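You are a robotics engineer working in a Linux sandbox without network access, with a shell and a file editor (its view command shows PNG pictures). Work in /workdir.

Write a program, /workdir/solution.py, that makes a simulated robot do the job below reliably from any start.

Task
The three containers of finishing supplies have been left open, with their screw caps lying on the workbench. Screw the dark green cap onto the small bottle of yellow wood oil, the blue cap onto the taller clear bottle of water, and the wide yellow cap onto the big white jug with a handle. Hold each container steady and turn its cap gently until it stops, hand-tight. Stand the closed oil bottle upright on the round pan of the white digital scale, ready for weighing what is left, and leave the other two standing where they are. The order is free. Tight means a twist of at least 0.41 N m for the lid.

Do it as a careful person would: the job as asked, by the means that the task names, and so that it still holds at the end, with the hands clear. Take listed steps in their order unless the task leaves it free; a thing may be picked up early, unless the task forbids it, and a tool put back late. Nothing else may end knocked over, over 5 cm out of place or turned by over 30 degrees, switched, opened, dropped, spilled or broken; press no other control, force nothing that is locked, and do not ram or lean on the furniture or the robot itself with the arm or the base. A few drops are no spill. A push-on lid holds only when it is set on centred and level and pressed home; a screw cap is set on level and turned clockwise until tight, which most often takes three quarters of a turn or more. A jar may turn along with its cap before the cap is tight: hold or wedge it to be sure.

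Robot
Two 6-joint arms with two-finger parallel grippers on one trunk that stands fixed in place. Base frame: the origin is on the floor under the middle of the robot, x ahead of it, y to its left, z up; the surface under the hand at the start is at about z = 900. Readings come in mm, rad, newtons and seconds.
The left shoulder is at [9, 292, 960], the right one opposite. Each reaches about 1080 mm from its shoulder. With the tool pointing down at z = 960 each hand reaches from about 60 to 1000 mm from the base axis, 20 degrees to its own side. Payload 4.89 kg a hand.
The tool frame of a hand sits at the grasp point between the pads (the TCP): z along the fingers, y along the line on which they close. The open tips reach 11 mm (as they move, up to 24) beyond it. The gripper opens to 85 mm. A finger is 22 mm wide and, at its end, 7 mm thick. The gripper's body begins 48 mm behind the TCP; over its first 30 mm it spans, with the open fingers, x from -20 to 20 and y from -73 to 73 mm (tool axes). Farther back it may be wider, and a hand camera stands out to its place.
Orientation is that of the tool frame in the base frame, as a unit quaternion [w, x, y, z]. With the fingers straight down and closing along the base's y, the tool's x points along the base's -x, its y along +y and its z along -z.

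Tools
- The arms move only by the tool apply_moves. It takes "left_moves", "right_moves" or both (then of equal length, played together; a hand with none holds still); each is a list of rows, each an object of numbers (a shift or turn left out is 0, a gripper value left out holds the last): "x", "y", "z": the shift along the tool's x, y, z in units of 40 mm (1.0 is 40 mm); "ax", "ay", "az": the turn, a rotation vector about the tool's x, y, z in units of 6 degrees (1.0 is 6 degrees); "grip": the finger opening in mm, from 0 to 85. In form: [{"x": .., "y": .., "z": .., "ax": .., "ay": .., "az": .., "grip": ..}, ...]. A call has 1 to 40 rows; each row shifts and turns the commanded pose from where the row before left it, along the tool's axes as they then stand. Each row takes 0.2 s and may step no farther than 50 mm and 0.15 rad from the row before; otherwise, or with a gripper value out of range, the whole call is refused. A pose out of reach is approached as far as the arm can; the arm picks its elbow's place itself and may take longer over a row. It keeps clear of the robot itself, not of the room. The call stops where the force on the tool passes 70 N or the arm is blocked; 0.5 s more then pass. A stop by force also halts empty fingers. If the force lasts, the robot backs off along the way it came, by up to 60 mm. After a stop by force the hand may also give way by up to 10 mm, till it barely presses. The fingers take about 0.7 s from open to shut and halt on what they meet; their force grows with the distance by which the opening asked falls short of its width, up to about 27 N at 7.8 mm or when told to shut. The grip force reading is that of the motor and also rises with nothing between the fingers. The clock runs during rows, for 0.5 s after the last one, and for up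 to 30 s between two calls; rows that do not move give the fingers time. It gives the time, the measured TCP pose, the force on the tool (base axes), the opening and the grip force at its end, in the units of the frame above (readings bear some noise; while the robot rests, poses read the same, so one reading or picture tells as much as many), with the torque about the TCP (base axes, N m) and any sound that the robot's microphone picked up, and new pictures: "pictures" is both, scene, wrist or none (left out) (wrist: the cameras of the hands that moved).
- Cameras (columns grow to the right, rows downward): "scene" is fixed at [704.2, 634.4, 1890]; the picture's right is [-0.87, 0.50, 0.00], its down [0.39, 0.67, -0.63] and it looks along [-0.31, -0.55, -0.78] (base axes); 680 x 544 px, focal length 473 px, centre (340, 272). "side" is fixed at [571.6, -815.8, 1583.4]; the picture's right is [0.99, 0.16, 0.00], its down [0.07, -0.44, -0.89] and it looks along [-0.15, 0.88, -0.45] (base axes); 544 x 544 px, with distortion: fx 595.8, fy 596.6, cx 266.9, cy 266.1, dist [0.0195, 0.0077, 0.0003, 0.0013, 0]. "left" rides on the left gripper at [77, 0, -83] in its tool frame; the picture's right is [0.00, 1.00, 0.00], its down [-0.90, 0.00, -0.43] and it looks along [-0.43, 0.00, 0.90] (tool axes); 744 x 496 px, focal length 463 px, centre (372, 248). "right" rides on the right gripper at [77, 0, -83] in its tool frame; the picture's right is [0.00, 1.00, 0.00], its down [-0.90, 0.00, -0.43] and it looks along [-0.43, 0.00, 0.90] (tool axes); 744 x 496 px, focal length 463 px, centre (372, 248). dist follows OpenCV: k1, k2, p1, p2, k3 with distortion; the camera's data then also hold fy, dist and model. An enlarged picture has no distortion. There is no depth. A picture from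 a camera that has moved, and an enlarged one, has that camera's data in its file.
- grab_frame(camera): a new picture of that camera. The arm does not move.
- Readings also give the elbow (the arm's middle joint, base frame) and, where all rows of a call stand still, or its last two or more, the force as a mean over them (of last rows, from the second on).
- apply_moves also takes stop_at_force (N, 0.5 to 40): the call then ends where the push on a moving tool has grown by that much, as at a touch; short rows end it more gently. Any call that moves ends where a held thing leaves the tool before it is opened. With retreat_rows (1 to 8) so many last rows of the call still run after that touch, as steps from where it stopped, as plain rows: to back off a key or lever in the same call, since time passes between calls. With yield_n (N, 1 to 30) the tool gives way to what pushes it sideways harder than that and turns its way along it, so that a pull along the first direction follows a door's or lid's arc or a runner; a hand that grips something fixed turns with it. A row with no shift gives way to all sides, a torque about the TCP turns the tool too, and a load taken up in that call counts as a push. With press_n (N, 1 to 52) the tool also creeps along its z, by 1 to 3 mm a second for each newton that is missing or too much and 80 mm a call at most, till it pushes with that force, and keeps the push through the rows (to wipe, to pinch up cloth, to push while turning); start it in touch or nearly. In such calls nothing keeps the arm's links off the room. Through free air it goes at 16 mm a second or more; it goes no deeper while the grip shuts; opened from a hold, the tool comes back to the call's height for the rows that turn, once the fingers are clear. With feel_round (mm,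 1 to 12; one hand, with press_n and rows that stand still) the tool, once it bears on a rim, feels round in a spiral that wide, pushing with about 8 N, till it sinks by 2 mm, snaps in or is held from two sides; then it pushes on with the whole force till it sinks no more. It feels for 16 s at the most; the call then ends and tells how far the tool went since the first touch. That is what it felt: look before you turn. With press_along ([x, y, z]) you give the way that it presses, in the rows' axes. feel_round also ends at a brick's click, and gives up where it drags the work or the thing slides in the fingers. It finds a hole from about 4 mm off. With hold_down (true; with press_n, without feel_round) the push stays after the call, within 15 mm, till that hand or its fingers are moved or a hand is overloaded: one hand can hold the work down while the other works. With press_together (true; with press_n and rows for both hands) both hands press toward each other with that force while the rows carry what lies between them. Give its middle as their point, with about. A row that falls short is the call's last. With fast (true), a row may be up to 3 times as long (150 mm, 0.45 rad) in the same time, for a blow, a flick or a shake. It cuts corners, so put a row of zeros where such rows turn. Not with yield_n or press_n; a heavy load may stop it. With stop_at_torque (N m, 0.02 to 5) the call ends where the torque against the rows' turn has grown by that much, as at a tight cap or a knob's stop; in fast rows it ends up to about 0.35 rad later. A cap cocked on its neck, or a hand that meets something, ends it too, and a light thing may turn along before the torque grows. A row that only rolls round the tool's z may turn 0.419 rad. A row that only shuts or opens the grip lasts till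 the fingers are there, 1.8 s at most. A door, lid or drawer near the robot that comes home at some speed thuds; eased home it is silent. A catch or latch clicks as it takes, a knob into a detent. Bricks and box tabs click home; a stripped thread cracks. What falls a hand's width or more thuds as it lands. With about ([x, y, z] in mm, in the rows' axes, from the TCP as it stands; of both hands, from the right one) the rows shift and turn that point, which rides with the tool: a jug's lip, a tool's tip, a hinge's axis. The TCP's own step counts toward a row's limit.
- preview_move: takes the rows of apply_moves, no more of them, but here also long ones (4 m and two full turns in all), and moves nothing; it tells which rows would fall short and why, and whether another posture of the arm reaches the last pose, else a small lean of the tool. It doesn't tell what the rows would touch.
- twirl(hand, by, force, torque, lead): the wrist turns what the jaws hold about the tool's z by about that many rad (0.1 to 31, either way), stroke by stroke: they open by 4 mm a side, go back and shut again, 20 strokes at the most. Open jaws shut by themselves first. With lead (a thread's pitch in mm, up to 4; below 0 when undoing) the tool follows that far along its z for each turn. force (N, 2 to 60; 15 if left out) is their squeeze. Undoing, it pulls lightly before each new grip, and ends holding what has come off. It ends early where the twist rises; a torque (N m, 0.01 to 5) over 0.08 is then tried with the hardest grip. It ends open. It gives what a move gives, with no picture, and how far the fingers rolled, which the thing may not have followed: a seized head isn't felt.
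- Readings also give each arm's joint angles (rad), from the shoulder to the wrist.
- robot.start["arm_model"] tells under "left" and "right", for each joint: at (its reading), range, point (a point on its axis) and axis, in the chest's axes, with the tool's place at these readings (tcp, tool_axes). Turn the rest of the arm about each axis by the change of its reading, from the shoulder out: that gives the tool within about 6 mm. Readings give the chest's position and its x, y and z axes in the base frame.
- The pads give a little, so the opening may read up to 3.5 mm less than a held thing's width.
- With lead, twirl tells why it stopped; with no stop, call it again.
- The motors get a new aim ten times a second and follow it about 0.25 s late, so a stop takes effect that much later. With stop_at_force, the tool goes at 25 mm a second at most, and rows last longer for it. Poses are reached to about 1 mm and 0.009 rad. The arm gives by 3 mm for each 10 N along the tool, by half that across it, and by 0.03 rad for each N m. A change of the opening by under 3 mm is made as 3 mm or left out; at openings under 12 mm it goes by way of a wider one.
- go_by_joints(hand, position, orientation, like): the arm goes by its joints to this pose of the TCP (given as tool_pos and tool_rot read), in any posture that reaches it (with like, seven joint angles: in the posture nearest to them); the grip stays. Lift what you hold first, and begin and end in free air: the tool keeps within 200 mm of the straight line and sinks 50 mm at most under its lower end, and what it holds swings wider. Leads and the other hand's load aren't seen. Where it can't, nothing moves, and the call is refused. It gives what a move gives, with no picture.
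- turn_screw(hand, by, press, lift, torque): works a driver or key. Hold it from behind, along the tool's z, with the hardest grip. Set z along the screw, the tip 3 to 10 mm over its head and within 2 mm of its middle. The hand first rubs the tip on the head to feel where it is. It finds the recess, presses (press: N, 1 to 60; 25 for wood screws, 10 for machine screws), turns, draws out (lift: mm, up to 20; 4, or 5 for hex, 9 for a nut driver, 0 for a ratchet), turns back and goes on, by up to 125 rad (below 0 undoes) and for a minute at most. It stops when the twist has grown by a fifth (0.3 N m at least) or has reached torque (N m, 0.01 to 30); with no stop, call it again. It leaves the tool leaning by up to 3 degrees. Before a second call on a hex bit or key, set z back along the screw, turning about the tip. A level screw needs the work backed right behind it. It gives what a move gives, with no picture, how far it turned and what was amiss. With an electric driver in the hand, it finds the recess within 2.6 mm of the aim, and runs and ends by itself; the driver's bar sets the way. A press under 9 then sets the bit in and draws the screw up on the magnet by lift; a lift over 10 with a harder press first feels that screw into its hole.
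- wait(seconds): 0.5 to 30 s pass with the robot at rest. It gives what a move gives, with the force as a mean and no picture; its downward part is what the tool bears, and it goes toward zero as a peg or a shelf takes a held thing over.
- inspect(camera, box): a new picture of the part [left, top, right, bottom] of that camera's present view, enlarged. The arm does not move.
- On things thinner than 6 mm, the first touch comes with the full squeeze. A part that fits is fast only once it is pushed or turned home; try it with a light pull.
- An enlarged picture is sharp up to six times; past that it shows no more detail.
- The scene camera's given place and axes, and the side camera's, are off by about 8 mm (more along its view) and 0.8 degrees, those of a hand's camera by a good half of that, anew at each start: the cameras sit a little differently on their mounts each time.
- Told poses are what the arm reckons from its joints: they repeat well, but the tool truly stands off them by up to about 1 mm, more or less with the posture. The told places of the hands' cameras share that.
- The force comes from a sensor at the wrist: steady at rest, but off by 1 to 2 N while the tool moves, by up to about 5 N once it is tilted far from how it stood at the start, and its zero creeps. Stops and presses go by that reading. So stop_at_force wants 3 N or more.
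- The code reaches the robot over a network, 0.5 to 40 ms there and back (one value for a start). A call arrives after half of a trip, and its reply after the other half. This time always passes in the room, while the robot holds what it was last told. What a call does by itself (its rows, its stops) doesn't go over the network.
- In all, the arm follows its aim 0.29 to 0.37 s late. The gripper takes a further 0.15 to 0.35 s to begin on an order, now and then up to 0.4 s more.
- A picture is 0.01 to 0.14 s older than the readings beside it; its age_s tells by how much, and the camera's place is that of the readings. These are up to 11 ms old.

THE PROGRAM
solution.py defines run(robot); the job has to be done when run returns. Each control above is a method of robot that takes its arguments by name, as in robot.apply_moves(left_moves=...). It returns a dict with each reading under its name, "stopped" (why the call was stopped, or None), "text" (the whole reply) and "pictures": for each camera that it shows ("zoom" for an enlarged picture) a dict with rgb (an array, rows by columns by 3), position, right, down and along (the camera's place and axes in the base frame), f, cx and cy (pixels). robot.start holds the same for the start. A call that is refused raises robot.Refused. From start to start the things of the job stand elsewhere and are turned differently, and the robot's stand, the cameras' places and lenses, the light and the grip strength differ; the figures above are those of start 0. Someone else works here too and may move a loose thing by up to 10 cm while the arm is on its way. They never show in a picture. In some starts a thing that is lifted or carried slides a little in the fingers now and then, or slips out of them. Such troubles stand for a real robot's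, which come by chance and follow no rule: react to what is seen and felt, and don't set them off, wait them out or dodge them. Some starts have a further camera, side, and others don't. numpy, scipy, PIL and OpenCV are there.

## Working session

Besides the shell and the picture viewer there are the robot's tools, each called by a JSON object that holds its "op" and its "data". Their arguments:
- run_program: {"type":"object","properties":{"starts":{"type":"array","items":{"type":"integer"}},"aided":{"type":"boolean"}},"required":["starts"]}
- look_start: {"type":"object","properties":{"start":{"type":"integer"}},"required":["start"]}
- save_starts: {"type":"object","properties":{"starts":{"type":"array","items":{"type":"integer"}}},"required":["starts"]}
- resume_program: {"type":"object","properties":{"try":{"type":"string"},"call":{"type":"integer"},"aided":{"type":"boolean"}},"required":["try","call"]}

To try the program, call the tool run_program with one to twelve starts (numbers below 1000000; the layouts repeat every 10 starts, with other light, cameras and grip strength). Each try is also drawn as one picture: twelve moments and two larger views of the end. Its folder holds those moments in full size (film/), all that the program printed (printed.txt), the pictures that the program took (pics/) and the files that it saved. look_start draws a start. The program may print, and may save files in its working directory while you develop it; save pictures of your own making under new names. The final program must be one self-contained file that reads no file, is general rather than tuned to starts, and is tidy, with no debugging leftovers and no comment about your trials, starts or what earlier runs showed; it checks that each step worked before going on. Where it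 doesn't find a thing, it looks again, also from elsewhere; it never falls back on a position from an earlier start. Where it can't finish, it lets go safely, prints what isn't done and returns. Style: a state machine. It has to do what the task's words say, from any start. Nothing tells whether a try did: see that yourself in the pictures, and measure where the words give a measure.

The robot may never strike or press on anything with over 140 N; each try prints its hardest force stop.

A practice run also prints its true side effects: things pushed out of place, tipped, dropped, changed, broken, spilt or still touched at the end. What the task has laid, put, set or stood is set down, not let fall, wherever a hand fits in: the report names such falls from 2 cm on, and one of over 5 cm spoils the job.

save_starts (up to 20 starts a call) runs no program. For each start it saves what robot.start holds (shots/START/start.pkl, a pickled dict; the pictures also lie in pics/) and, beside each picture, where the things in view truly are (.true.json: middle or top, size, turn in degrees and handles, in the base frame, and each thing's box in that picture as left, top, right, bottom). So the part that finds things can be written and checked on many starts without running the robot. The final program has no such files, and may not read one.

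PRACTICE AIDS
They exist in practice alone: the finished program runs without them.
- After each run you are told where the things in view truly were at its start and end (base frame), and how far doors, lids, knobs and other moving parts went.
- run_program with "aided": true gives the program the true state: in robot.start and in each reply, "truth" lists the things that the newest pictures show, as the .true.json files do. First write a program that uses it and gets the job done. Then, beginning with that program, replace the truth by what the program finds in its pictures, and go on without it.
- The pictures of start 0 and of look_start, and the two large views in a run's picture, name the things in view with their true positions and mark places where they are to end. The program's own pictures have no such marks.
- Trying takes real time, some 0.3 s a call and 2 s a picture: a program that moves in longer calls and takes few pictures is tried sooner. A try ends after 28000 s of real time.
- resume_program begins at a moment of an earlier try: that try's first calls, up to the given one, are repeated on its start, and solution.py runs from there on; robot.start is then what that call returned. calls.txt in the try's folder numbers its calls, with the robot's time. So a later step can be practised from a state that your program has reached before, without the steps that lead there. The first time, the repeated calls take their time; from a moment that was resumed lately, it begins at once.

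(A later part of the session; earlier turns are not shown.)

```bash
cd /workdir/dev; cat p5_job.py
```

```text
# ---------------------------------------------------------------- the job

TIGHT = 0.41  # N m
FIRM = 0.18   # from this twist on, the cap is in the last part of its thread
MAX_SETBACKS = 16
MAX_PLANS = 40


class Job:
    """The state machine: each state is a method that returns the next one."""

    def __init__(self, robot):
        self.robot = robot
        self.oil, self.water, self.jug, self.scale = make_things()
        self.containers = (self.oil, self.water, self.jug)
        self.things = [self.scale, *self.containers, *(container.cap for container in self.containers)]
        self.planner = Planner(robot.start, self.things, self.scale)
        self.hands = Hands(robot, self.planner)
        self.eyes = Eyes(self.hands)
        self.resume = self.survey  # the state from which the job goes on after a setback
        self.container = None      # the one being worked on
        self.capping = None        # the plan for it; None while its cap is only being moved or turned over
        self.pick = None           # how its cap is taken
        self.cap_held = False
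        self.at_neck = False       # whether the turning hand is down at the container's neck
        self.hold = None           # the hold on the container, from the moment that the hand closes in
        self.lifted = False        # whether the oil bottle is off the bench
        self.setbacks = []
        self.plans = 0

    def run(self):
        state = self.survey
        while state is not None:
            try:
                state = state()
            except (Setback, self.robot.Refused) as trouble:
                print(f"Setback in {state.__name__}: {trouble}")
                self.planner.vary(3 * min(self.setbacks.count(str(trouble)), 3))
                self.setbacks.append(str(trouble))
                if state == self.give_up:
                    break
                state = self.recover if len(self.setbacks) < MAX_SETBACKS + 3 else self.give_up
        for line in self.not_done() or ["Done: all three caps are tight and the oil bottle stands on the scale."]:
            print(line)

    def oil_placed(self):
        return self.oil.foot > BENCH and np.linalg.norm(self.oil.xy - self.scale.xy) < 25

    def not_done(self):
        lines = [f"Not done: the {c.cap.name} is not tight on the {c.name}." for c in self.containers if c.twist < TIGHT]
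        return lines + ([] if self.oil_placed() else ["Not done: the oil bottle does not stand on the scale's pan."])

    # ---- looking

    def update(self, thing, view, close=False):
        """Finds a thing in a view; returns how far it is from where it was thought to be, or None."""
        fallen = isinstance(thing, Cap) and thing.fallen
        on_side = fallen and thing.lie == ON_SIDE
        found = close and not on_side and self.eyes.confirm(thing, view) or self.eyes.locate(thing, view)
        if found and on_side:
            thing.lie = TOP_UP
        elif not found and fallen:
            found = self.eyes.locate_lying(thing, view)
            thing.lie = ON_SIDE if found else thing.lie
        if not found:
            return None
        shift = np.inf if thing.xy is None else np.linalg.norm(found[0] - thing.xy) + 60 * abs(wrapped(found[1] - thing.yaw))
        thing.xy, thing.yaw = found
        return shift

    def look_at(self, hand, thing, view=None):
        """A close look at a thing that should be in view; returns how far it has moved."""
        shift = self.update(thing, view or self.eyes.view(hand), close=True)
        if shift is None:
            raise Setback(f"the {thing.name} is not to be seen")
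        return shift

    def view_from(self, hand, pose):
        self.hands.travel(hand, pose)
        return self.eyes.view(hand)

    def watch(self, hand, thing, coming=None):
        """Brings a hand's camera to where it sees a thing well, clear of a hold that the other hand is about to take."""
        context = self.hands.context(hand)
        if coming is not None:
            arm = self.planner.arms[coming.hand]
            centres, radii = arm.spheres([arm.joints(*coming.pose), arm.joints(*coming.ready)], coming.opening)
            context["partner"] = np.vstack([context["partner"][0][0], *centres]), np.hstack([context["partner"][1], radii, radii])
        pose = self.planner.viewpoint(hand, thing, **context)
        if pose is None:
            raise Setback(f"the {hand} hand can't get a view of the {thing.name}")
        self.hands.travel(hand, pose)

    def rest(self):
        for hand in sorted(HANDS, key=lambda hand: -self.hands.pose(hand)[0][2]):
            self.hands.travel(hand, self.planner.rest(hand))
            if self.hands.opening(hand) < OPEN - 3:
                self.hands.grip(hand, OPEN)

    def look_over(self):
        """Finds everything anew, from as many places as it takes; returns what it did not find."""
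        search = Search(self.planner, [t for t in self.things if not any(t is c.cap and c.closed for c in self.containers)])
        for _ in range(14):
            hand, pose = search.next_lookout({hand: self.hands.pose(hand) for hand in HANDS})
            self.hands.travel(other(hand), self.planner.rest(other(hand)))
            view = self.view_from(hand, pose)
            search.found([thing for thing in search.wanted() if self.update(thing, view) is not None])
            if not search.wanted():
                break
        self.rest()
        return search.wanted()

    # ---- holding a container

    def ready_hold(self, hold, replan, watcher=None):
        """Brings a hand to the container's side, anew if that is moved meanwhile. A watcher's camera or its own tells."""
        container = self.container
        for _ in range(4):
            if hold is None:
                raise Setback(f"no way to hold the {container.name}")
            along = container.handle if hold.closed else -container.handle
            planned_at = container.spot(along, 0, 0)
            if watcher:
                self.watch(watcher, container, hold)
            if not watcher or self.look_at(watcher, container) < 10:
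                if abs(self.hands.opening(hold.hand) - hold.opening) > 3:
                    self.hands.grip(hold.hand, hold.opening)
                self.hands.travel(hold.hand, hold.ready)
                if self.look_at(watcher or hold.hand, container) < 7:
                    shift = container.spot(along, 0, 0) - planned_at
                    hold.pose, hold.ready = ((pose[0] + shift, pose[1]) for pose in (hold.pose, hold.ready))
                    return hold
                self.hands.travel(hold.hand, self.planner.rest(hold.hand))
            hold = replan()
        raise Setback(f"the {container.name} does not stay in place")

    def take_hold(self, hold):
        hands, hand = self.hands, hold.hand
        hands.move(hand, hold.ready, within=1.0)
        self.hold = hold
        hands.move(hand, hold.pose, step=5, stop_at_force=6, within=1.2)
        if hold.closed:
            if abs(hands.grip(hand, 0) - hold.closed) > 6:
                raise Setback(f"the fingers missed the {self.container.name}")
            return
        before = hands.force(hand)[2]
        if not hands.lower(hand, 25):
            raise Setback(f"the hand did not meet the {self.container.name}")
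        down = [float(part) for part in hands.pose(hand)[1].T @ -UP]
        hands.play(hand, [{}] * 8, press_n=22, press_along=down, hold_down=True)
        if hands.force(hand)[2] - before < 12:
            raise Setback(f"the hand does not bear on the {self.container.name}")

    def let_go_of_cap(self):
        """Leaves the cap on the neck, or takes it up again if it has not gone on."""
        hands, hand = self.hands, self.capping.hand
        if not self.cap_held:
            hands.grip(hand, 2 * self.container.cap.radius + 14)
        self.at_neck = False
        hands.move(hand, raised(hands.pose(hand), WATCH_HEIGHT), step=15)

    def let_go_of_container(self):
        hands, hold = self.hands, self.hold
        if hold.closed:
            hands.grip(hold.hand, hold.opening)
        else:
            hands.toward(hold.hand, raised(hands.pose(hold.hand), 15), step=4)
        self.hold = None
        position, axes = hands.pose(hold.hand)
        way_back = axes @ hold.pose[1].T @ (hold.ready[0] - hold.pose[0])
        hands.move(hold.hand, (position + way_back, axes), step=10)

    # ---- states

    def survey(self):
        """Learns how each hand's camera sits on its mount, from high over the bench and from close by."""
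        self.rest()
        for hand in HANDS:
            poses = [(self.planner.rest(hand)[0], downward(azimuth)) for azimuth in np.radians((55, -55, 0))]
            self.eyes.calibrate(hand, [self.view_from(hand, pose) for pose in poses])
        missing = self.look_over()
        if any(thing.xy is None for thing in (self.scale, *self.containers)):
            raise Setback("not found: " + ", ".join(thing.name for thing in missing))
        self.planner.used = [thing.xy for thing in self.things if thing is not self.scale and thing.xy is not None]
        for hand in HANDS:
            poses = self.planner.free_spot(hand, 100, np.radians((-50, 0, 50))) or []
            self.eyes.calibrate(hand, [self.view_from(hand, pose) for pose in poses])
            self.rest()
        self.resume = self.choose
        return self.choose

    def choose(self):
        """Looks the bench over, and picks the next thing that can be done as things now stand."""
        if len(self.setbacks) >= MAX_SETBACKS or self.plans >= MAX_PLANS:
            return None
        missing = self.look_over()
        for container in self.containers:
            self.container = container
            if container in missing or container.cap in missing:
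                continue
            if container.twist < TIGHT:
                state = self.plan_capping()
                if state is not None:
                    return state
            elif container is self.oil and not self.oil_placed() and self.scale not in missing:
                self.plans += 1
                if self.planner.carrying(container):
                    return self.take_bottle
        for container in set(missing) & set(self.containers):
            self.think_again(container)
        if self.not_done():
            raise Setback("not found: " + ", ".join(t.name for t in missing) if missing else "no way to go on")
        return None

    def think_again(self, container):
        """A container that isn't found may look otherwise than was thought: open or closed, on or off the scale."""
        if container.twist < TIGHT:
            container.closed, container.cap.fallen = not container.closed, True
        elif container is self.oil:
            container.foot = BENCH if container.foot > BENCH else BENCH + self.scale.height

    def plan_capping(self):
        """Plans the hold and the turning, and returns the state to begin with, or None if there is no way."""
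        container, cap, planner = self.container, self.container.cap, self.planner
        self.plans += 1
        place, cap.xy = cap.xy, None
        plans = [plan for plan in (planner.capping(container, [hand]) for hand in HANDS) if plan]
        cap.xy = None if container.closed else place
        if not plans or self.plans > MAX_PLANS:
            return None
        if container.closed:
            self.capping = max(plans, key=lambda plan: plan.score)
            return self.steady_container
        direct = [(plan, planner.cap_pick(cap, [plan.hand], UPRIGHT)) for plan in plans if cap.lie == TOP_UP]
        self.capping, self.pick = max((pair for pair in direct if pair[1]), default=(None, None),
                                      key=lambda pair: pair[0].score + pair[1].score)
        if cap.lie != TOP_UP:
            self.pick = planner.cap_pick(cap, HANDS, TIPPING)
        self.pick = self.pick or planner.cap_pick(cap, HANDS, LEANING)
        return self.pick and self.fetch_cap

    def plan_anew(self):
        self.rest()
        return self.plan_capping() or self.choose

    def fetch_cap(self):
        """Takes the cap off the bench, having seen from above where it lies and which way up."""
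        hands, hand, cap = self.hands, self.pick.hand, self.container.cap
        (offset, axes), lie = self.pick.taken, cap.lie

        def short_of_cap(distance):
            return backed((cap.at(0) + offset, axes), distance)

        hands.grip(hand, 2 * cap.radius + 18)
        if self.capping:
            hands.travel(hand, short_of_cap(75))
        else:
            self.watch(hand, cap)
        view = self.eyes.view(hand)
        shift = self.look_at(hand, cap, view)
        if cap.lie != ON_SIDE:
            cap.lie = TOP_DOWN if hollowness(view, cap) > 0.2 else TOP_UP
        if shift > 7 or cap.lie != lie:
            return self.plan_anew
        if not self.capping:
            hands.travel(hand, short_of_cap(75))
        hands.move(hand, short_of_cap(cap.height + 12), step=15, stop_at_force=6)
        if self.capping and self.look_at(hand, cap) > 7:
            return self.plan_anew
        hands.move(hand, short_of_cap(0), step=5, stop_at_force=6, within=0.9)
        if abs(hands.grip(hand, 0) - 2 * cap.radius) > 4:
            hands.grip(hand, 2 * cap.radius + 18)
            raise Setback(f"the fingers missed the {cap.name}")
        self.cap_held, cap.xy = True, None
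        hands.load[hand] = [(*axes.T @ (cap.middle(lie) * UP - offset), cap.radius + 2)]
        hands.move(hand, backed(hands.pose(hand), 75), step=15)
        return self.steady_container if self.capping else self.put_cap_down

    def put_cap_down(self):
        """Lays the cap down in the open, tipped by a quarter turn if that is what it was taken for."""
        hands, hand, cap = self.hands, self.pick.hand, self.container.cap
        context = dict(hands.context(hand), opening=2 * cap.radius + 18, load=())
        place = self.planner.cap_place(cap, self.pick, hands.pose(hand)[0][:2], **context)
        if place is None:
            raise Setback(f"no place to put the {cap.name} down")
        pose, laid = place
        hands.travel(hand, backed(raised(pose, 14), 80))
        hands.move(hand, raised(pose, 14), step=15)
        self.check_cap_held()
        hands.lower(hand, 15)
        hands.grip(hand, 2 * cap.radius + 18)
        self.cap_held, hands.load[hand] = False, []
        cap.xy, cap.yaw, cap.lie = laid.xy, laid.yaw, laid.lie
        hands.move(hand, backed(raised(pose, 14), 80), step=15)
        self.rest()
        return self.choose

    def check_cap_held(self):
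        cap = self.container.cap
        if abs(self.hands.opening(self.pick.hand) - 2 * cap.radius) > 4:
            raise Setback(f"the {cap.name} has slipped out")

    def steady_container(self):
        def replan():
            plan = self.planner.capping(self.container, [hand])
            self.capping = plan or self.capping
            return plan and plan.hold

        hand = self.capping.hand
        self.take_hold(self.ready_hold(self.capping.hold, replan, hand))
        return self.set_cap if self.cap_held else self.tighten

    def over_neck(self, height=0.0):
        pose = self.planner.over_neck(self.capping.hand, self.container, self.capping.first_roll, height)
        if pose is None:
            raise Setback(f"the neck of the {self.container.name} is out of reach")
        return pose

    def set_cap(self):
        """Lowers the cap over the neck, feeling for it where the cap meets the rim, and lets it sit."""
        hands, hand, container = self.hands, self.capping.hand, self.container
        cap = container.cap
        if self.look_at(hand, container) > 8:
            raise Setback(f"the {container.name} was pushed aside")
        self.check_cap_held()
        seat = self.over_neck()
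        hands.travel(hand, raised(seat, cap.depth + 25))
        self.at_neck = True
        hands.move(hand, raised(seat, cap.depth + 9), step=8, stop_at_force=6)
        if not hands.lower(hand, cap.depth + 20):
            raise Setback(f"the {cap.name} did not meet the neck")
        seated = max(seat[0][2] + 1.5, hands.pose(hand)[0][2] - 0.7 * cap.depth)
        for reach in (5, 8, None):
            self.check_cap_held()
            if hands.pose(hand)[0][2] < seated:
                break
            if reach is None:
                raise Setback(f"the {cap.name} does not go over the neck")
            hands.play(hand, [{}] * 5, press_n=8, feel_round=reach)
        hands.grip(hand, 2 * cap.radius + 14)
        container.closed, self.cap_held, hands.load[hand] = True, False, []
        hands.move(hand, raised(hands.pose(hand), 28), step=10)
        return self.tighten

    def tighten(self):
        """Centres the fingers on the cap and turns it stroke by stroke, at last in small steps, up to its stop."""
        hands, hand, container, plan = self.hands, self.capping.hand, self.container, self.capping
        cap = container.cap
        if abs(hands.opening(hand) - 2 * cap.radius - 14) > 3:
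            hands.grip(hand, 2 * cap.radius + 14)
        hands.travel(hand, self.over_neck(28))
        self.at_neck = True
        if self.look_at(hand, container) > 8:
            raise Setback(f"the {cap.name} does not sit on the neck")
        start = self.over_neck()
        hands.move(hand, start, step=7, stop_at_force=6, within=0.9)
        firm_turn, peak = 0.0, 0.0
        for _ in range(20):
            zero = hands.twist(hand)
            if abs(hands.grip(hand, 0) - 2 * cap.radius) > 4:
                raise Setback(f"the fingers lost the {cap.name}")
            while (left := np.degrees(plan.last_roll - hands.joints(hand)[5]) * np.sign(plan.last_roll - plan.first_roll)) > 2:
                if peak < FIRM:
                    count = 1 + int(left / 7)
                    stopped = hands.play(hand, [{"az": float(left / count / 6)}] * count, press_n=6, stop_at_torque=FIRM)
                    peak = FIRM if stopped else hands.twist(hand) - zero
                    continue
                step = 2.4 if peak < 0.7 * cap.stop_twist else 1.5
                hands.play(hand, [{"az": step / 6}], press_n=3)
                twist = hands.twist(hand) - zero
                peak = max(peak, twist)
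                firm_turn += step if twist > FIRM else 0.0
                if twist > cap.stop_twist or firm_turn > 45:
                    container.twist = peak
                    return self.let_go
            start = np.array([*start[0][:2], hands.pose(hand)[0][2] + 0.5]), start[1]
            hands.grip(hand, 2 * cap.radius + 14)
            hands.toward(hand, raised(hands.pose(hand), 2))
            hands.move(hand, start, within=1.0)
        raise Setback(f"the {cap.name} does not get tight")

    def let_go(self):
        self.let_go_of_cap()
        self.let_go_of_container()
        self.look_at(self.capping.hand, self.container)
        print(f"The {self.container.cap.name} is on the {self.container.name}, at {self.container.twist:.2f} N m.")
        self.planner.vary(0)
        self.rest()
        return self.choose

    def take_bottle(self):
        self.take_hold(self.ready_hold(self.planner.carrying(self.oil), lambda: self.planner.carrying(self.oil)))
        return self.carry_bottle

    def bottle_held(self):
        return abs(self.hands.opening(self.hold.hand) - self.hold.closed) < 6

    def carry_bottle(self):
        """Carries the bottle low to the scale, feels for the bench there to know where its foot is, and lifts it over."""
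        hands, hand = self.hands, self.hold.hand
        way = self.planner.carry_way(self.hold, self.oil, hands.context(hand)["partner"])
        if way is None:
            raise Setback("no free way to the scale")
        *low, beside, over = way[1]
        self.lifted = True
        for pose in low:
            hands.move(hand, pose, step=20)
        if not self.bottle_held() or not hands.lower(hand, self.oil.foot - BENCH + 30):
            raise Setback("the oil bottle has slipped out")
        slid = hands.pose(hand)[0][2] - (self.hold.pose[0][2] - self.oil.foot + BENCH)
        hands.move(hand, raised(beside, slid), step=20)
        if (self.update(self.scale, self.eyes.view(hand)) or 0) > 12:
            raise Setback("the scale has moved")
        hands.move(hand, raised(over, slid), step=20)
        return self.set_down

    def set_down(self):
        if not self.bottle_held() or not self.hands.lower(self.hold.hand, 22):
            raise Setback("the oil bottle did not meet the pan")
        self.leave_bottle()
        self.rest()
        return self.choose

    def leave_bottle(self):
        """Lets go of the oil bottle, and reckons from the hand's pose where it stands."""
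        position, axes = self.hands.pose(self.hold.hand)
        self.oil.xy = (position + axes @ self.hold.pose[1].T @ (self.oil.at(0) - self.hold.pose[0]))[:2]
        self.oil.foot = BENCH + self.scale.height * (np.linalg.norm(self.oil.xy - self.scale.xy) < self.scale.radius)
        self.lifted = False
        self.let_go_of_container()

    def recover(self):
        """Puts down and lets go of whatever is held, and brings the hands clear."""
        hands = self.hands
        if self.cap_held and abs(hands.grip(self.pick.hand, 0) - 2 * self.container.cap.radius) > 4:
            cap, hand = self.container.cap, self.pick.hand
            cap.xy, cap.lie, cap.fallen = hands.pose(hand)[0][:2], TOP_UP, True
            self.cap_held, hands.load[hand] = False, []
        if self.at_neck:
            self.let_go_of_cap()
        if self.lifted:
            if abs(hands.grip(self.hold.hand, 0) - self.hold.closed) < 6:
                hands.lower(self.hold.hand, 70)
            self.leave_bottle()
        if self.hold:
            self.let_go_of_container()
        if self.cap_held:
            hands.travel(other(self.pick.hand), self.planner.rest(other(self.pick.hand)))
            return self.put_cap_down
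        self.rest()
        return self.resume if len(self.setbacks) < MAX_SETBACKS else None

    def give_up(self):
        """Lowers what is still held right where it is, opens the fingers and draws them back."""
        hands = self.hands
        for hand in HANDS:
            if hands.load[hand] or self.lifted and hand == self.hold.hand:
                hands.lower(hand, hands.pose(hand)[0][2] - BENCH)
            hands.grip(hand, OPEN)
            hands.toward(hand, backed(hands.pose(hand), 70), step=10, stop_at_force=6)
        return None


def run(robot):
    Job(robot).run()
```

```bash
cd /workdir/dev; cat p2_plan.py
```

```text
# ---------------------------------------------------------------- planning

ROOMY = 25.0  # clearance for travelling
SNUG = 4.0    # least clearance for slow, straight moves
WATCH_HEIGHT = 70.0
UPRIGHT, LEANING, TIPPING = (0,), (0, 15, 30, 45), (30, 45, 60)  # leans of the fingers on a cap, in degrees
CAMERA = np.array([77.0, 0.0, -83.0])
CAMERA_AXES = np.array([[0, 1, 0], [-0.9, 0, -0.43], [-0.43, 0, 0.9]]).T
ROLLS = np.radians(np.arange(-165, 166, 15))
MAST = np.array([(-90, 0, z, 40) for z in range(900, 1450, 50)] + [(-65, 0, 1510, 135)], float)


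def comfort(room):
    """A score for a clearance: the first millimetres count most."""
    return 25 * (1 - np.exp(-room / 15))


def in_sight(pose, points, mark):
    """For each point, the chance that a mark there is seen: in the picture, past the fingers and not too aslant."""
    rays = points - pose[0] - pose[1] @ CAMERA
    right, down, depth = (rays @ pose[1] @ CAMERA_AXES).T
    margin = mark.radius + 8
    right, up, down = (np.abs(right) + margin) / depth, (margin - down) / depth, (down + margin) / depth
    shown = (depth > 0) & (right < 0.78) & (up < 0.52) & (down < np.where(right < 0.3, 0.52, 0.2))
    return shown * np.interp(np.hypot(*rays.T[:2]) / -rays.T[2], (0.6, 1.2), (0.85, 0.2))


@dataclass
class Hold:
    """How a hand takes a container: it comes along its z from ready to pose, then grips or presses."""
    hand: str
    pose: tuple
    ready: tuple
    opening: float
    closed: float  # the opening while it holds; 0 for a press with shut fingers
    score: float


@dataclass
class Pick:
    """How a hand takes a cap. Its poses are given from the bench under the cap, as it is taken and as it is laid down."""
    hand: str
    azimuth: float
    taken: tuple
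    laid: tuple
    lie: int  # how the cap then lies
    score: float


@dataclass
class Capping:
    """Which hand turns the cap, between which two angles of its wrist, and how the other holds."""
    hand: str
    first_roll: float
    last_roll: float
    hold: Hold
    score: float


class Planner:
    """Knows where the arms and the things are, and finds grips and ways between them."""

    def __init__(self, start, things, scale):
        self.arms = {hand: Arm(hand, start) for hand in HANDS}
        self.things = things
        self.scale = scale
        self.used = []  # places where things have stood
        self.random = np.random.default_rng(0)
        self.whim = np.zeros(6)

    def vary(self, amount):
        """Takes a random liking for some postures, so that a plan that keeps failing gives way to another."""
        self.whim = self.random.normal(0, amount, 6)

    def rest(self, hand):
        return np.array([330.0, 330.0 if hand == "left" else -330.0, 1350.0]), downward(0.0)

    def blocks(self, things):
        """Rows of x, y, yaw, half length, half width, rounding and top."""
        return np.array([(*thing.spot(offset, 0, 0)[:2], thing.yaw, length, width, rounding, thing.foot + top)
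                         for thing in things if thing.xy is not None
                         for offset, length, width, rounding, top in thing.shape()]).reshape(-1, 7)

    def back_of_bench(self):
        """The wall, and the strip before it to either side of the scale where odds and ends stand."""
        if self.scale.xy is None:
            return np.empty((0, 7))
        x, y = self.scale.xy
        return np.array([(x + 600, y, 0, 490, 3000, 0, 3000),
                         (x + 430, y + 1200, 0, 500, 1000, 0, BENCH + 330),
                         (x + 430, y - 1500, 0, 500, 1000, 0, BENCH + 110)], float)

    @staticmethod
    def gaps(centres, radii, blocks):
        """For each sphere, its distance from the nearest block."""
        x, y, yaw, length, width, rounding, top = blocks.T
        dx, dy = centres[..., :1] - x, centres[..., 1:2] - y
        u = np.abs(dx * np.cos(yaw) + dy * np.sin(yaw)) - length
        v = np.abs(dy * np.cos(yaw) - dx * np.sin(yaw)) - width
        side = np.hypot(np.maximum(u, 0), np.maximum(v, 0)) - rounding
        above = centres[..., 2:] - top
        distance = np.hypot(np.maximum(side, 0), np.maximum(above, 0)) + np.minimum(np.maximum(side, above), 0)
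        return distance.min(axis=-1, initial=1e3) - radii

    @staticmethod
    def apart(first, second):
        """For each set of the first spheres, the least gap to the second ones."""
        (centres, radii), (others, other_radii) = first, second
        gaps = (cdist(centres.reshape(-1, 3), others.reshape(-1, 3)) - other_radii).min(axis=1)
        return (gaps.reshape(centres.shape[:2]) - radii).min(axis=1)

    def clearance(self, hand, joints, opening, load=(), partner=None, touching=None):
        """For each row of joints, the least gap to anything; the pads and the load may meet touching."""
        centres, radii = spheres = self.arms[hand].spheres(joints, opening, load)
        body, arm = slice(PADS, HAND + 29), slice(HAND + 11, HAND + 29)
        blocks = np.vstack([self.blocks(t for t in self.things if t is not touching), self.back_of_bench()])
        gaps = self.gaps(centres, radii, blocks)
        headroom = centres[..., 2] - radii - BENCH
        headroom[:, PADS:HAND] -= 14
        headroom[:, HAND:HAND + 29] -= 30
        if touching is None:
            gaps = np.minimum(gaps, headroom)
        else:
            near = self.gaps(centres[:, body], radii[body], self.blocks([touching])) + 8
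            gaps[:, body] = np.minimum(gaps[:, body], np.minimum(near, headroom[:, body]))
        own = np.linalg.norm(centres[:, :HAND, None] - centres[:, None, arm], axis=3) - radii[:HAND, None] - radii[arm]
        least = np.min([gaps.min(axis=1), own.min(axis=(1, 2)), self.apart(spheres, (MAST[:, :3], MAST[:, 3])),
                        self.arms[hand].outreach(joints) - 150], axis=0)
        return least if partner is None else np.minimum(least, self.apart(spheres, partner))

    def along(self, hand, poses, opening, **context):
        """The least clearance on straight moves through these poses; -inf where the arm can't follow."""
        way = [poses[0]]
        for start, end in zip(poses, poses[1:]):
            distance, angle = separation(start, end)
            way += poses_between(start, end, 2 + int(max(distance / 25, angle / 0.12)))[1:]
        joints = []
        for pose in way:
            joints.append(self.arms[hand].joints(*pose))
            if joints[-1] is None or np.abs(joints[-1] - joints[-2:][0]).max() > 0.6:
                return -np.inf
        return self.clearance(hand, np.array(joints), opening, **context).min()

    def free_height(self, hand, pose, opening, **context):
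        """How far straight above a pose the hand has room to travel."""
        best = (-np.inf, 0)
        for height in range(0, 400, 20):
            room = self.along(hand, [raised(pose, height)], opening, **context)
            if room >= ROOMY:
                return height
            if height and room < min(best[0], 0):
                break
            best = max(best, (room - 0.01 * height, height))
        return best[1]

    def route(self, hand, start, goal, opening, count=45, **context):
        """Joint angles to pass through from start to goal (a lazy search over a few way points), or None."""
        arm = self.arms[hand]
        margin = min(ROOMY, self.clearance(hand, [start, goal], opening, **context).min()) - 3
        ends = [(tcp, axes) for tcp, axes in zip(*arm.links([start, goal])[:2])]
        hints = [arm.joints(*raised(backed(end, back), height)) for end in ends
                 for back, height in ((0, 70), (0, 150), (0, 260), (80, 0), (160, 0), (120, 120), (160, 260))]
        mixed = start + self.random.random((4 * count, 1)) * (goal - start)
        scattered = mixed + self.random.normal([0, -0.3, 0, 0, 0, 0], [0.3, 0.3, 0.35, 0.4, 0.3, 0.5], mixed.shape)
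        extra = [arm.joints(*self.rest(hand))] + [q for q in hints if q is not None] + list(scattered)
        extra = np.clip(extra, arm.LOW, arm.HIGH)
        nodes = np.vstack([start, goal, extra[self.clearance(hand, extra, opening, **context) > margin + 3][:count]])
        cost = cdist(nodes * arm.LEVERS, nodes * arm.LEVERS) + 50
        queue, reached = [(0.0, 0.0, (0,))], set()
        while queue:
            _, spent, path = heapq.heappop(queue)
            if path[-1] in reached:
                continue
            if len(path) > 1:
                a, b = nodes[list(path[-2:])]
                steps = np.linspace(a, b, 3 + int(np.abs(b - a) @ arm.LEVERS / 30))
                if any(self.clearance(hand, part, opening, **context).min() < margin for part in (steps[3::6], steps)
                       if len(part)):
                    continue
            if path[-1] == 1:
                return nodes[list(path)]
            reached.add(path[-1])
            for node in set(range(len(nodes))) - reached:
                total = spent + cost[path[-1], node]
                heapq.heappush(queue, (total + cost[node, 1], total, path + (node,)))
        return self.route(hand, start, goal, opening, 130, **context) if count < 130 else None

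    def parked(self, hand):
        return self.arms[hand].spheres(self.arms[hand].joints(*self.rest(hand)), OPEN)

    def ease(self, hand, joints):
        """A score that is high for a posture near the resting one and well inside the joints' ranges."""
        slack = min(np.minimum(joints - Arm.LOW, Arm.HIGH - joints).min(), 0.25)
        return 30 * slack + joints @ self.whim - np.abs(joints - self.arms[hand].joints(*self.rest(hand))) @ [2, 1, 1, 2, 1, 1]

    def places(self, step):
        """Points of the bench between the places where the containers and caps have been found."""
        ends = zip(np.min(self.used, axis=0), np.max(self.used, axis=0))
        return np.array(list(itertools.product(*(np.arange(low, high + step, step) for low, high in ends))))

    def free_spot(self, hand, height, azimuths):
        """Downward poses, one for each azimuth, at a roomy place; None if there is none."""
        best = (-np.inf, None)
        for x, y in self.places(40):
            poses = [(np.array([x, y, BENCH + height]), downward(azimuth)) for azimuth in azimuths]
            joints = [self.arms[hand].joints(*pose) for pose in poses]
            if all(q is not None for q in joints):
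                room = self.clearance(hand, np.array(joints), OPEN, partner=self.parked(other(hand))).min()
                score = min(room, 50) + self.ease(hand, np.mean(joints, axis=0)) - 0.03 * x
                if room >= ROOMY and score > best[0]:
                    best = (score, poses)
        return best[1]

    def cap_place(self, cap, pick, near, **context):
        """Where to put a held cap down in the open, so that its next step can be taken: the hand's pose and the cap."""
        places = self.places(30)
        blocks = np.vstack([self.blocks(self.things), self.back_of_bench()])
        room = self.gaps(np.insert(places, 2, BENCH + 10, axis=1), 0, blocks)
        shared = [all(arm.joints(np.array([*xy, BENCH + CAP_GRASP]), downward(0)) is not None for arm in self.arms.values())
                  for xy in places]
        scores = np.minimum(room, 130) + 60 * np.array(shared) - 0.1 * np.linalg.norm(places - near, axis=1)
        scores += places @ self.whim[:2] / 20
        found = []
        for xy, swing in itertools.product(places[np.argsort(-scores)[:60]], np.radians((0, 45, -45, 90, -90, 135, -135, 180))):
            pose = np.array([*xy, BENCH]) + turn(swing) @ pick.laid[0], turn(swing) @ pick.laid[1]
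            if self.along(pick.hand, [raised(pose, 14), backed(raised(pose, 14), 80)], **context) >= 8:
                laid = replace(cap, xy=xy, yaw=pick.azimuth + swing + np.pi, lie=pick.lie)
                found.append((pose, laid))
                if laid.lie == TOP_UP or self.cap_pick(laid, HANDS, TIPPING):
                    return found[-1]
        return found[0] if found else None

    def cap_pick(self, cap, hands, leans):
        """The best way to take a cap off the bench with the fingers at one of these leans, or None.

        Tipping swings them over to the opposite lean, which turns the cap a quarter turn toward the right way up."""
        tipping = leans == TIPPING
        picks, lie = [], cap.lie - tipping
        azimuths = np.radians(range(0, 360, 15)) if cap.lie != ON_SIDE else [cap.yaw + np.pi]
        leans = np.union1d(leans, np.negative(leans)) if lie == cap.lie == ON_SIDE else leans
        for hand, lean, azimuth, camera_up in itertools.product(hands, np.radians(leans), azimuths, (False, True)):
            axes, laid_axes = (aimed(azimuth, np.pi / 2 - lean + swing, camera_up) for swing in (0, tipping * np.pi / 2))
            flat_axes = laid_axes if cap.lie == ON_SIDE else axes
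            pinch = (9.5 + 7 * abs(flat_axes[2, 0]) - cap.height / 2) * flat_axes[2] - [0, 0, 16]
            pinch = np.array([0, 0, -16]) if lie == cap.lie == ON_SIDE else pinch
            taken, laid = (cap.middle(cap.lie) * UP + axes @ pinch, axes), (cap.middle(lie) * UP + laid_axes @ pinch, laid_axes)
            pose = cap.at(0) + taken[0], axes
            room = self.along(hand, [pose, backed(pose, 80)], 2 * cap.radius + 18, touching=cap, partner=self.parked(other(hand)))
            if room >= SNUG and min(axes[2, 0], laid_axes[2, 0]) > -0.72:
                joints, aslant = self.arms[hand].joints(*pose), abs(np.arcsin(axes[2, 0]) - 0.5)
                score = comfort(room) + joints @ self.whim - 2 * abs(joints[5]) - 5 * abs(lean) - 15 * aslant
                picks.append(Pick(hand, azimuth, taken, laid, lie, score))
        return max(picks, key=lambda pick: pick.score, default=None)

    def grip_poses(self, container):
        """Side grips on a bottle's body or on the jug's handle."""
        for azimuth, dip, height, camera_up in itertools.product(
                np.radians(range(0, 360, 10)), np.radians((20, 28, 36)), container.grip_heights, (False, True)):
            axes = aimed(azimuth, dip, camera_up)
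            if not container.handle:
                short = max(0.0, container.radius + 4 - 48 * np.cos(dip) + 20 * np.sin(dip))
                if short < 11:
                    yield container.at(height) - short * (turn(azimuth) @ [1, 0, 0]), axes
            elif np.cos(azimuth - container.yaw) < -0.4:
                yield container.spot(container.handle, 0, height) - 8 * axes[:, 2], axes

    def press_poses(self, jug):
        """Poses that put the shut fingertips on the jug's sloping shoulder, opposite its handle."""
        for azimuth, dip, across, camera_up in itertools.product(
                np.radians(range(0, 360, 10)), np.radians((35, 45, 55)), (-18, 0, 18), (False, True)):
            axes = aimed(azimuth, dip, camera_up)
            if np.cos(azimuth - jug.yaw) > -0.6:
                yield jug.spot(-64, across, 227) - 22 * axes[:, 2], axes

    def holds(self, hand, container):
        """Ways for this hand to hold a container where it stands, the best first."""
        opening = 46.0 if container.handle else OPEN
        options = [(pose, raised(backed(pose, container.radius + 48), 0 if container.handle else 20), opening, 2 * container.radius)
                   for pose in self.grip_poses(container)]
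        if container.handle:
            options += [(pose, raised(backed(pose, 30), 25), 0.0, 0.0) for pose in self.press_poses(container)]
        found = []
        for pose, ready, opening, closed in options:
            joints = self.arms[hand].joints(*pose)
            if joints is None or self.clearance(hand, joints, opening, touching=container)[0] < SNUG:
                continue
            room = min(self.along(hand, [pose, ready], opening, touching=container),
                       self.along(hand, [ready, raised(ready, 60)], opening))
            if room >= SNUG:
                score = comfort(room) + self.ease(hand, joints) + (8 if closed else 0)
                found.append(Hold(hand, pose, ready, opening, closed, score))
        return sorted(found, key=lambda hold: -hold.score)

    def over_neck(self, hand, container, roll, height=0.0):
        """The pose that holds the cap this high over its seat, with the wrist at this angle; None out of reach."""
        position = container.at(container.height - container.cap.depth + CAP_GRASP + height)
        joints = next((q for q in (self.arms[hand].joints(position, downward(a)) for a in (0, 1)) if q is not None), None)
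        if joints is None:
            return None
        return position, self.arms[hand].links([*joints[:5], roll])[1][0]

    def capping(self, container, hands=HANDS):
        """The best way to hold this container and turn its cap, or None."""
        plans = []
        for hand in hands:
            if self.over_neck(hand, container, 0.0, WATCH_HEIGHT) is None:
                continue
            opening = 2 * container.cap.radius + 12
            joints = np.array([self.arms[hand].joints(*self.over_neck(hand, container, roll)) for roll in ROLLS])
            alone = self.clearance(hand, joints, opening, touching=container)
            spheres = self.arms[hand].spheres(joints, opening)
            for hold in self.holds(other(hand), container)[:60]:
                holder = self.arms[hold.hand]
                room = np.minimum(alone, self.apart(spheres, holder.spheres(holder.joints(*hold.pose), hold.closed)) - 4)
                for steps in (4, 6, 8):
                    for first in range(len(ROLLS) - steps):
                        least = room[first:first + steps + 1].min()
                        ends = ROLLS[[first, first + steps]]
                        if least >= SNUG:
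                            score = hold.score + comfort(least) + steps / 2 - abs(ends.mean() - self.whim[5] / 4)
                            plans.append(Capping(hand, *(ends[::-1] if hand == "left" else ends), hold, score))
        return max(plans, key=lambda plan: plan.score, default=None)

    def viewpoint(self, hand, thing, opening, load=(), partner=None):
        """A pose from which the hand's camera has a close and open view of a thing, or None."""
        best, target = (-np.inf, None), thing.at(thing.mark().height)
        blocks = self.blocks(t for t in self.things if t is not thing)
        stations = ((-25, 95), (-25, 130), (0, 170)) if load else ((0, 95), (20, 130), (60, 170), (120, 220), (170, 290))
        for (back, height), azimuth in itertools.product(stations, np.radians(range(0, 360, 15))):
            pose = target + turn(azimuth) @ [-back, 0, height], downward(azimuth)
            joints = self.arms[hand].joints(*pose)
            if joints is None:
                continue
            room = self.clearance(hand, joints, opening, load, partner)[0]
            ray = np.linspace(target, pose[0] + pose[1] @ CAMERA, 14)[None, 1:], np.linspace(thing.radius, 5, 13)
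            sight = min(self.gaps(*ray, blocks).min(), self.apart(ray, partner)[0])
            sight += 30 * (in_sight(pose, target, thing.mark()) - 0.85)
            score = min(room, ROOMY + 5) + 2 * min(sight, 8) - 0.08 * (back + height) + self.ease(hand, joints)
            if room >= 15 and score > best[0]:
                best = (score, pose)
        return best[1]

    def carry_way(self, hold, bottle, partner):
        """Upright poses that take a held bottle low over the bench, up beside the scale and over its pan."""
        axes, foot = hold.pose[1], bottle.at(0)
        load = [(*(axes.T @ (bottle.at(height) - hold.pose[0])), bottle.radius + 3) for height in range(30, 150, 25)]
        over = self.scale.at(self.scale.height + 12)
        toward = np.arctan2(*(foot - over)[1::-1])
        ways = []
        for swing, side, detour in itertools.product(np.radians((0, -25, 25, -50, 50, -90, 90, -130, 130)),
                                                     (0, 0.5, -0.5, 1.0, -1.0), (0, 90, -90, 170, -170)):
            beside = over + turn(toward + side) @ [215, 0, 0]
            middle = (foot + beside) / 2 + turn(toward) @ [0, detour, 0]
            low = bottle.foot + 16
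            stops = [(foot[:2], low, 0), (middle[:2], low, 0.5), (beside[:2], low, 1),
                     (beside[:2], over[2], 1), (over[:2], over[2], 1)]
            poses = [(np.array([*xy, z]) + turn(t * swing) @ (hold.pose[0] - foot), turn(t * swing) @ axes)
                     for xy, z, t in stops]
            end = raised(poses[-1], -12)
            room = self.along(hold.hand, [end, backed(end, 90)], OPEN, partner=partner, touching=bottle)
            if room >= SNUG:
                room = min(room, self.along(hold.hand, poses, hold.closed, load=load, partner=partner, touching=bottle))
            if room >= SNUG:
                ease = self.ease(hold.hand, self.arms[hold.hand].joints(*end))
                ways.append((comfort(room) + ease - 2 * abs(swing) - 2 * abs(side) - 0.02 * abs(detour), poses))
                if len(ways) >= 6:
                    break
        return max(ways, key=lambda way: way[0], default=None)

    def carrying(self, bottle):
        """The best side grip, with the camera over the cap, for taking the bottle to the scale; or None."""
        plans = []
        for hand in HANDS:
            if np.linalg.norm(self.scale.xy - (self.arms[hand].base * self.arms[hand].mirror)[:2]) > 1020:
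                continue
            watching = [hold for hold in self.holds(hand, bottle) if hold.pose[1][2, 0] > 0 and hold.pose[1][2, 2] < -0.4]
            for hold in watching[:30]:
                way = self.carry_way(hold, bottle, self.parked(other(hand)))
                if way is not None:
                    plans.append((hold.score + way[0], hold))
                if len(plans) >= 4:
                    break
        return max(plans, key=lambda plan: plan[0], default=(0, None))[1]


class Search:
    """Keeps track of where the wanted things may still be, and picks the lookouts that are likeliest to show them."""

    def __init__(self, planner, things):
        spots = np.array(list(itertools.product(range(200, 950, 40), range(-600, 601, 40))), float)
        self.spots, self.chances = {}, {}
        for thing in things:
            places, chances = spots, 1 / (1 + ((np.abs(spots - [480, 0]) / [250, 400]) ** 4).sum(axis=1))
            if thing.xy is not None:
                chances = np.append(0.03 * chances + np.exp(-np.linalg.norm(spots - thing.xy, axis=1) / 70), 150)
                places = np.vstack([spots, thing.xy])
            self.spots[thing] = np.insert(places, 2, thing.foot + thing.mark().height, axis=1)
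            self.chances[thing] = chances
        self.lookouts = []
        for hand, x, y, azimuth in itertools.product(HANDS, (330, 420, 520, 590, 650), (130, 230, 330, 410), (0, -60, 60)):
            pose = np.array([x, y if hand == "left" else -y, 1350.0]), downward(np.radians(azimuth))
            if planner.along(hand, [pose], OPEN, partner=planner.parked(other(hand))) >= ROOMY:
                self.lookouts.append((hand, pose, {t: in_sight(pose, self.spots[t], t.mark()) for t in things}))

    def wanted(self):
        return list(self.chances)

    def found(self, things):
        for thing in things:
            del self.chances[thing]

    def next_lookout(self, poses):
        def worth(lookout):
            hand, pose, sights = lookout
            distance, angle = separation(poses[hand], pose)
            gain = sum(chances @ sights[thing] / chances.sum() for thing, chances in self.chances.items())
            return gain / (1 + 0.2 * (distance > 20) + distance / 1500 + angle / 4)

        hand, pose, sights = self.lookouts.pop(int(np.argmax([worth(lookout) for lookout in self.lookouts])))
        for thing in self.chances:
            self.chances[thing] *= 1 - sights[thing]
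        return hand, pose
```

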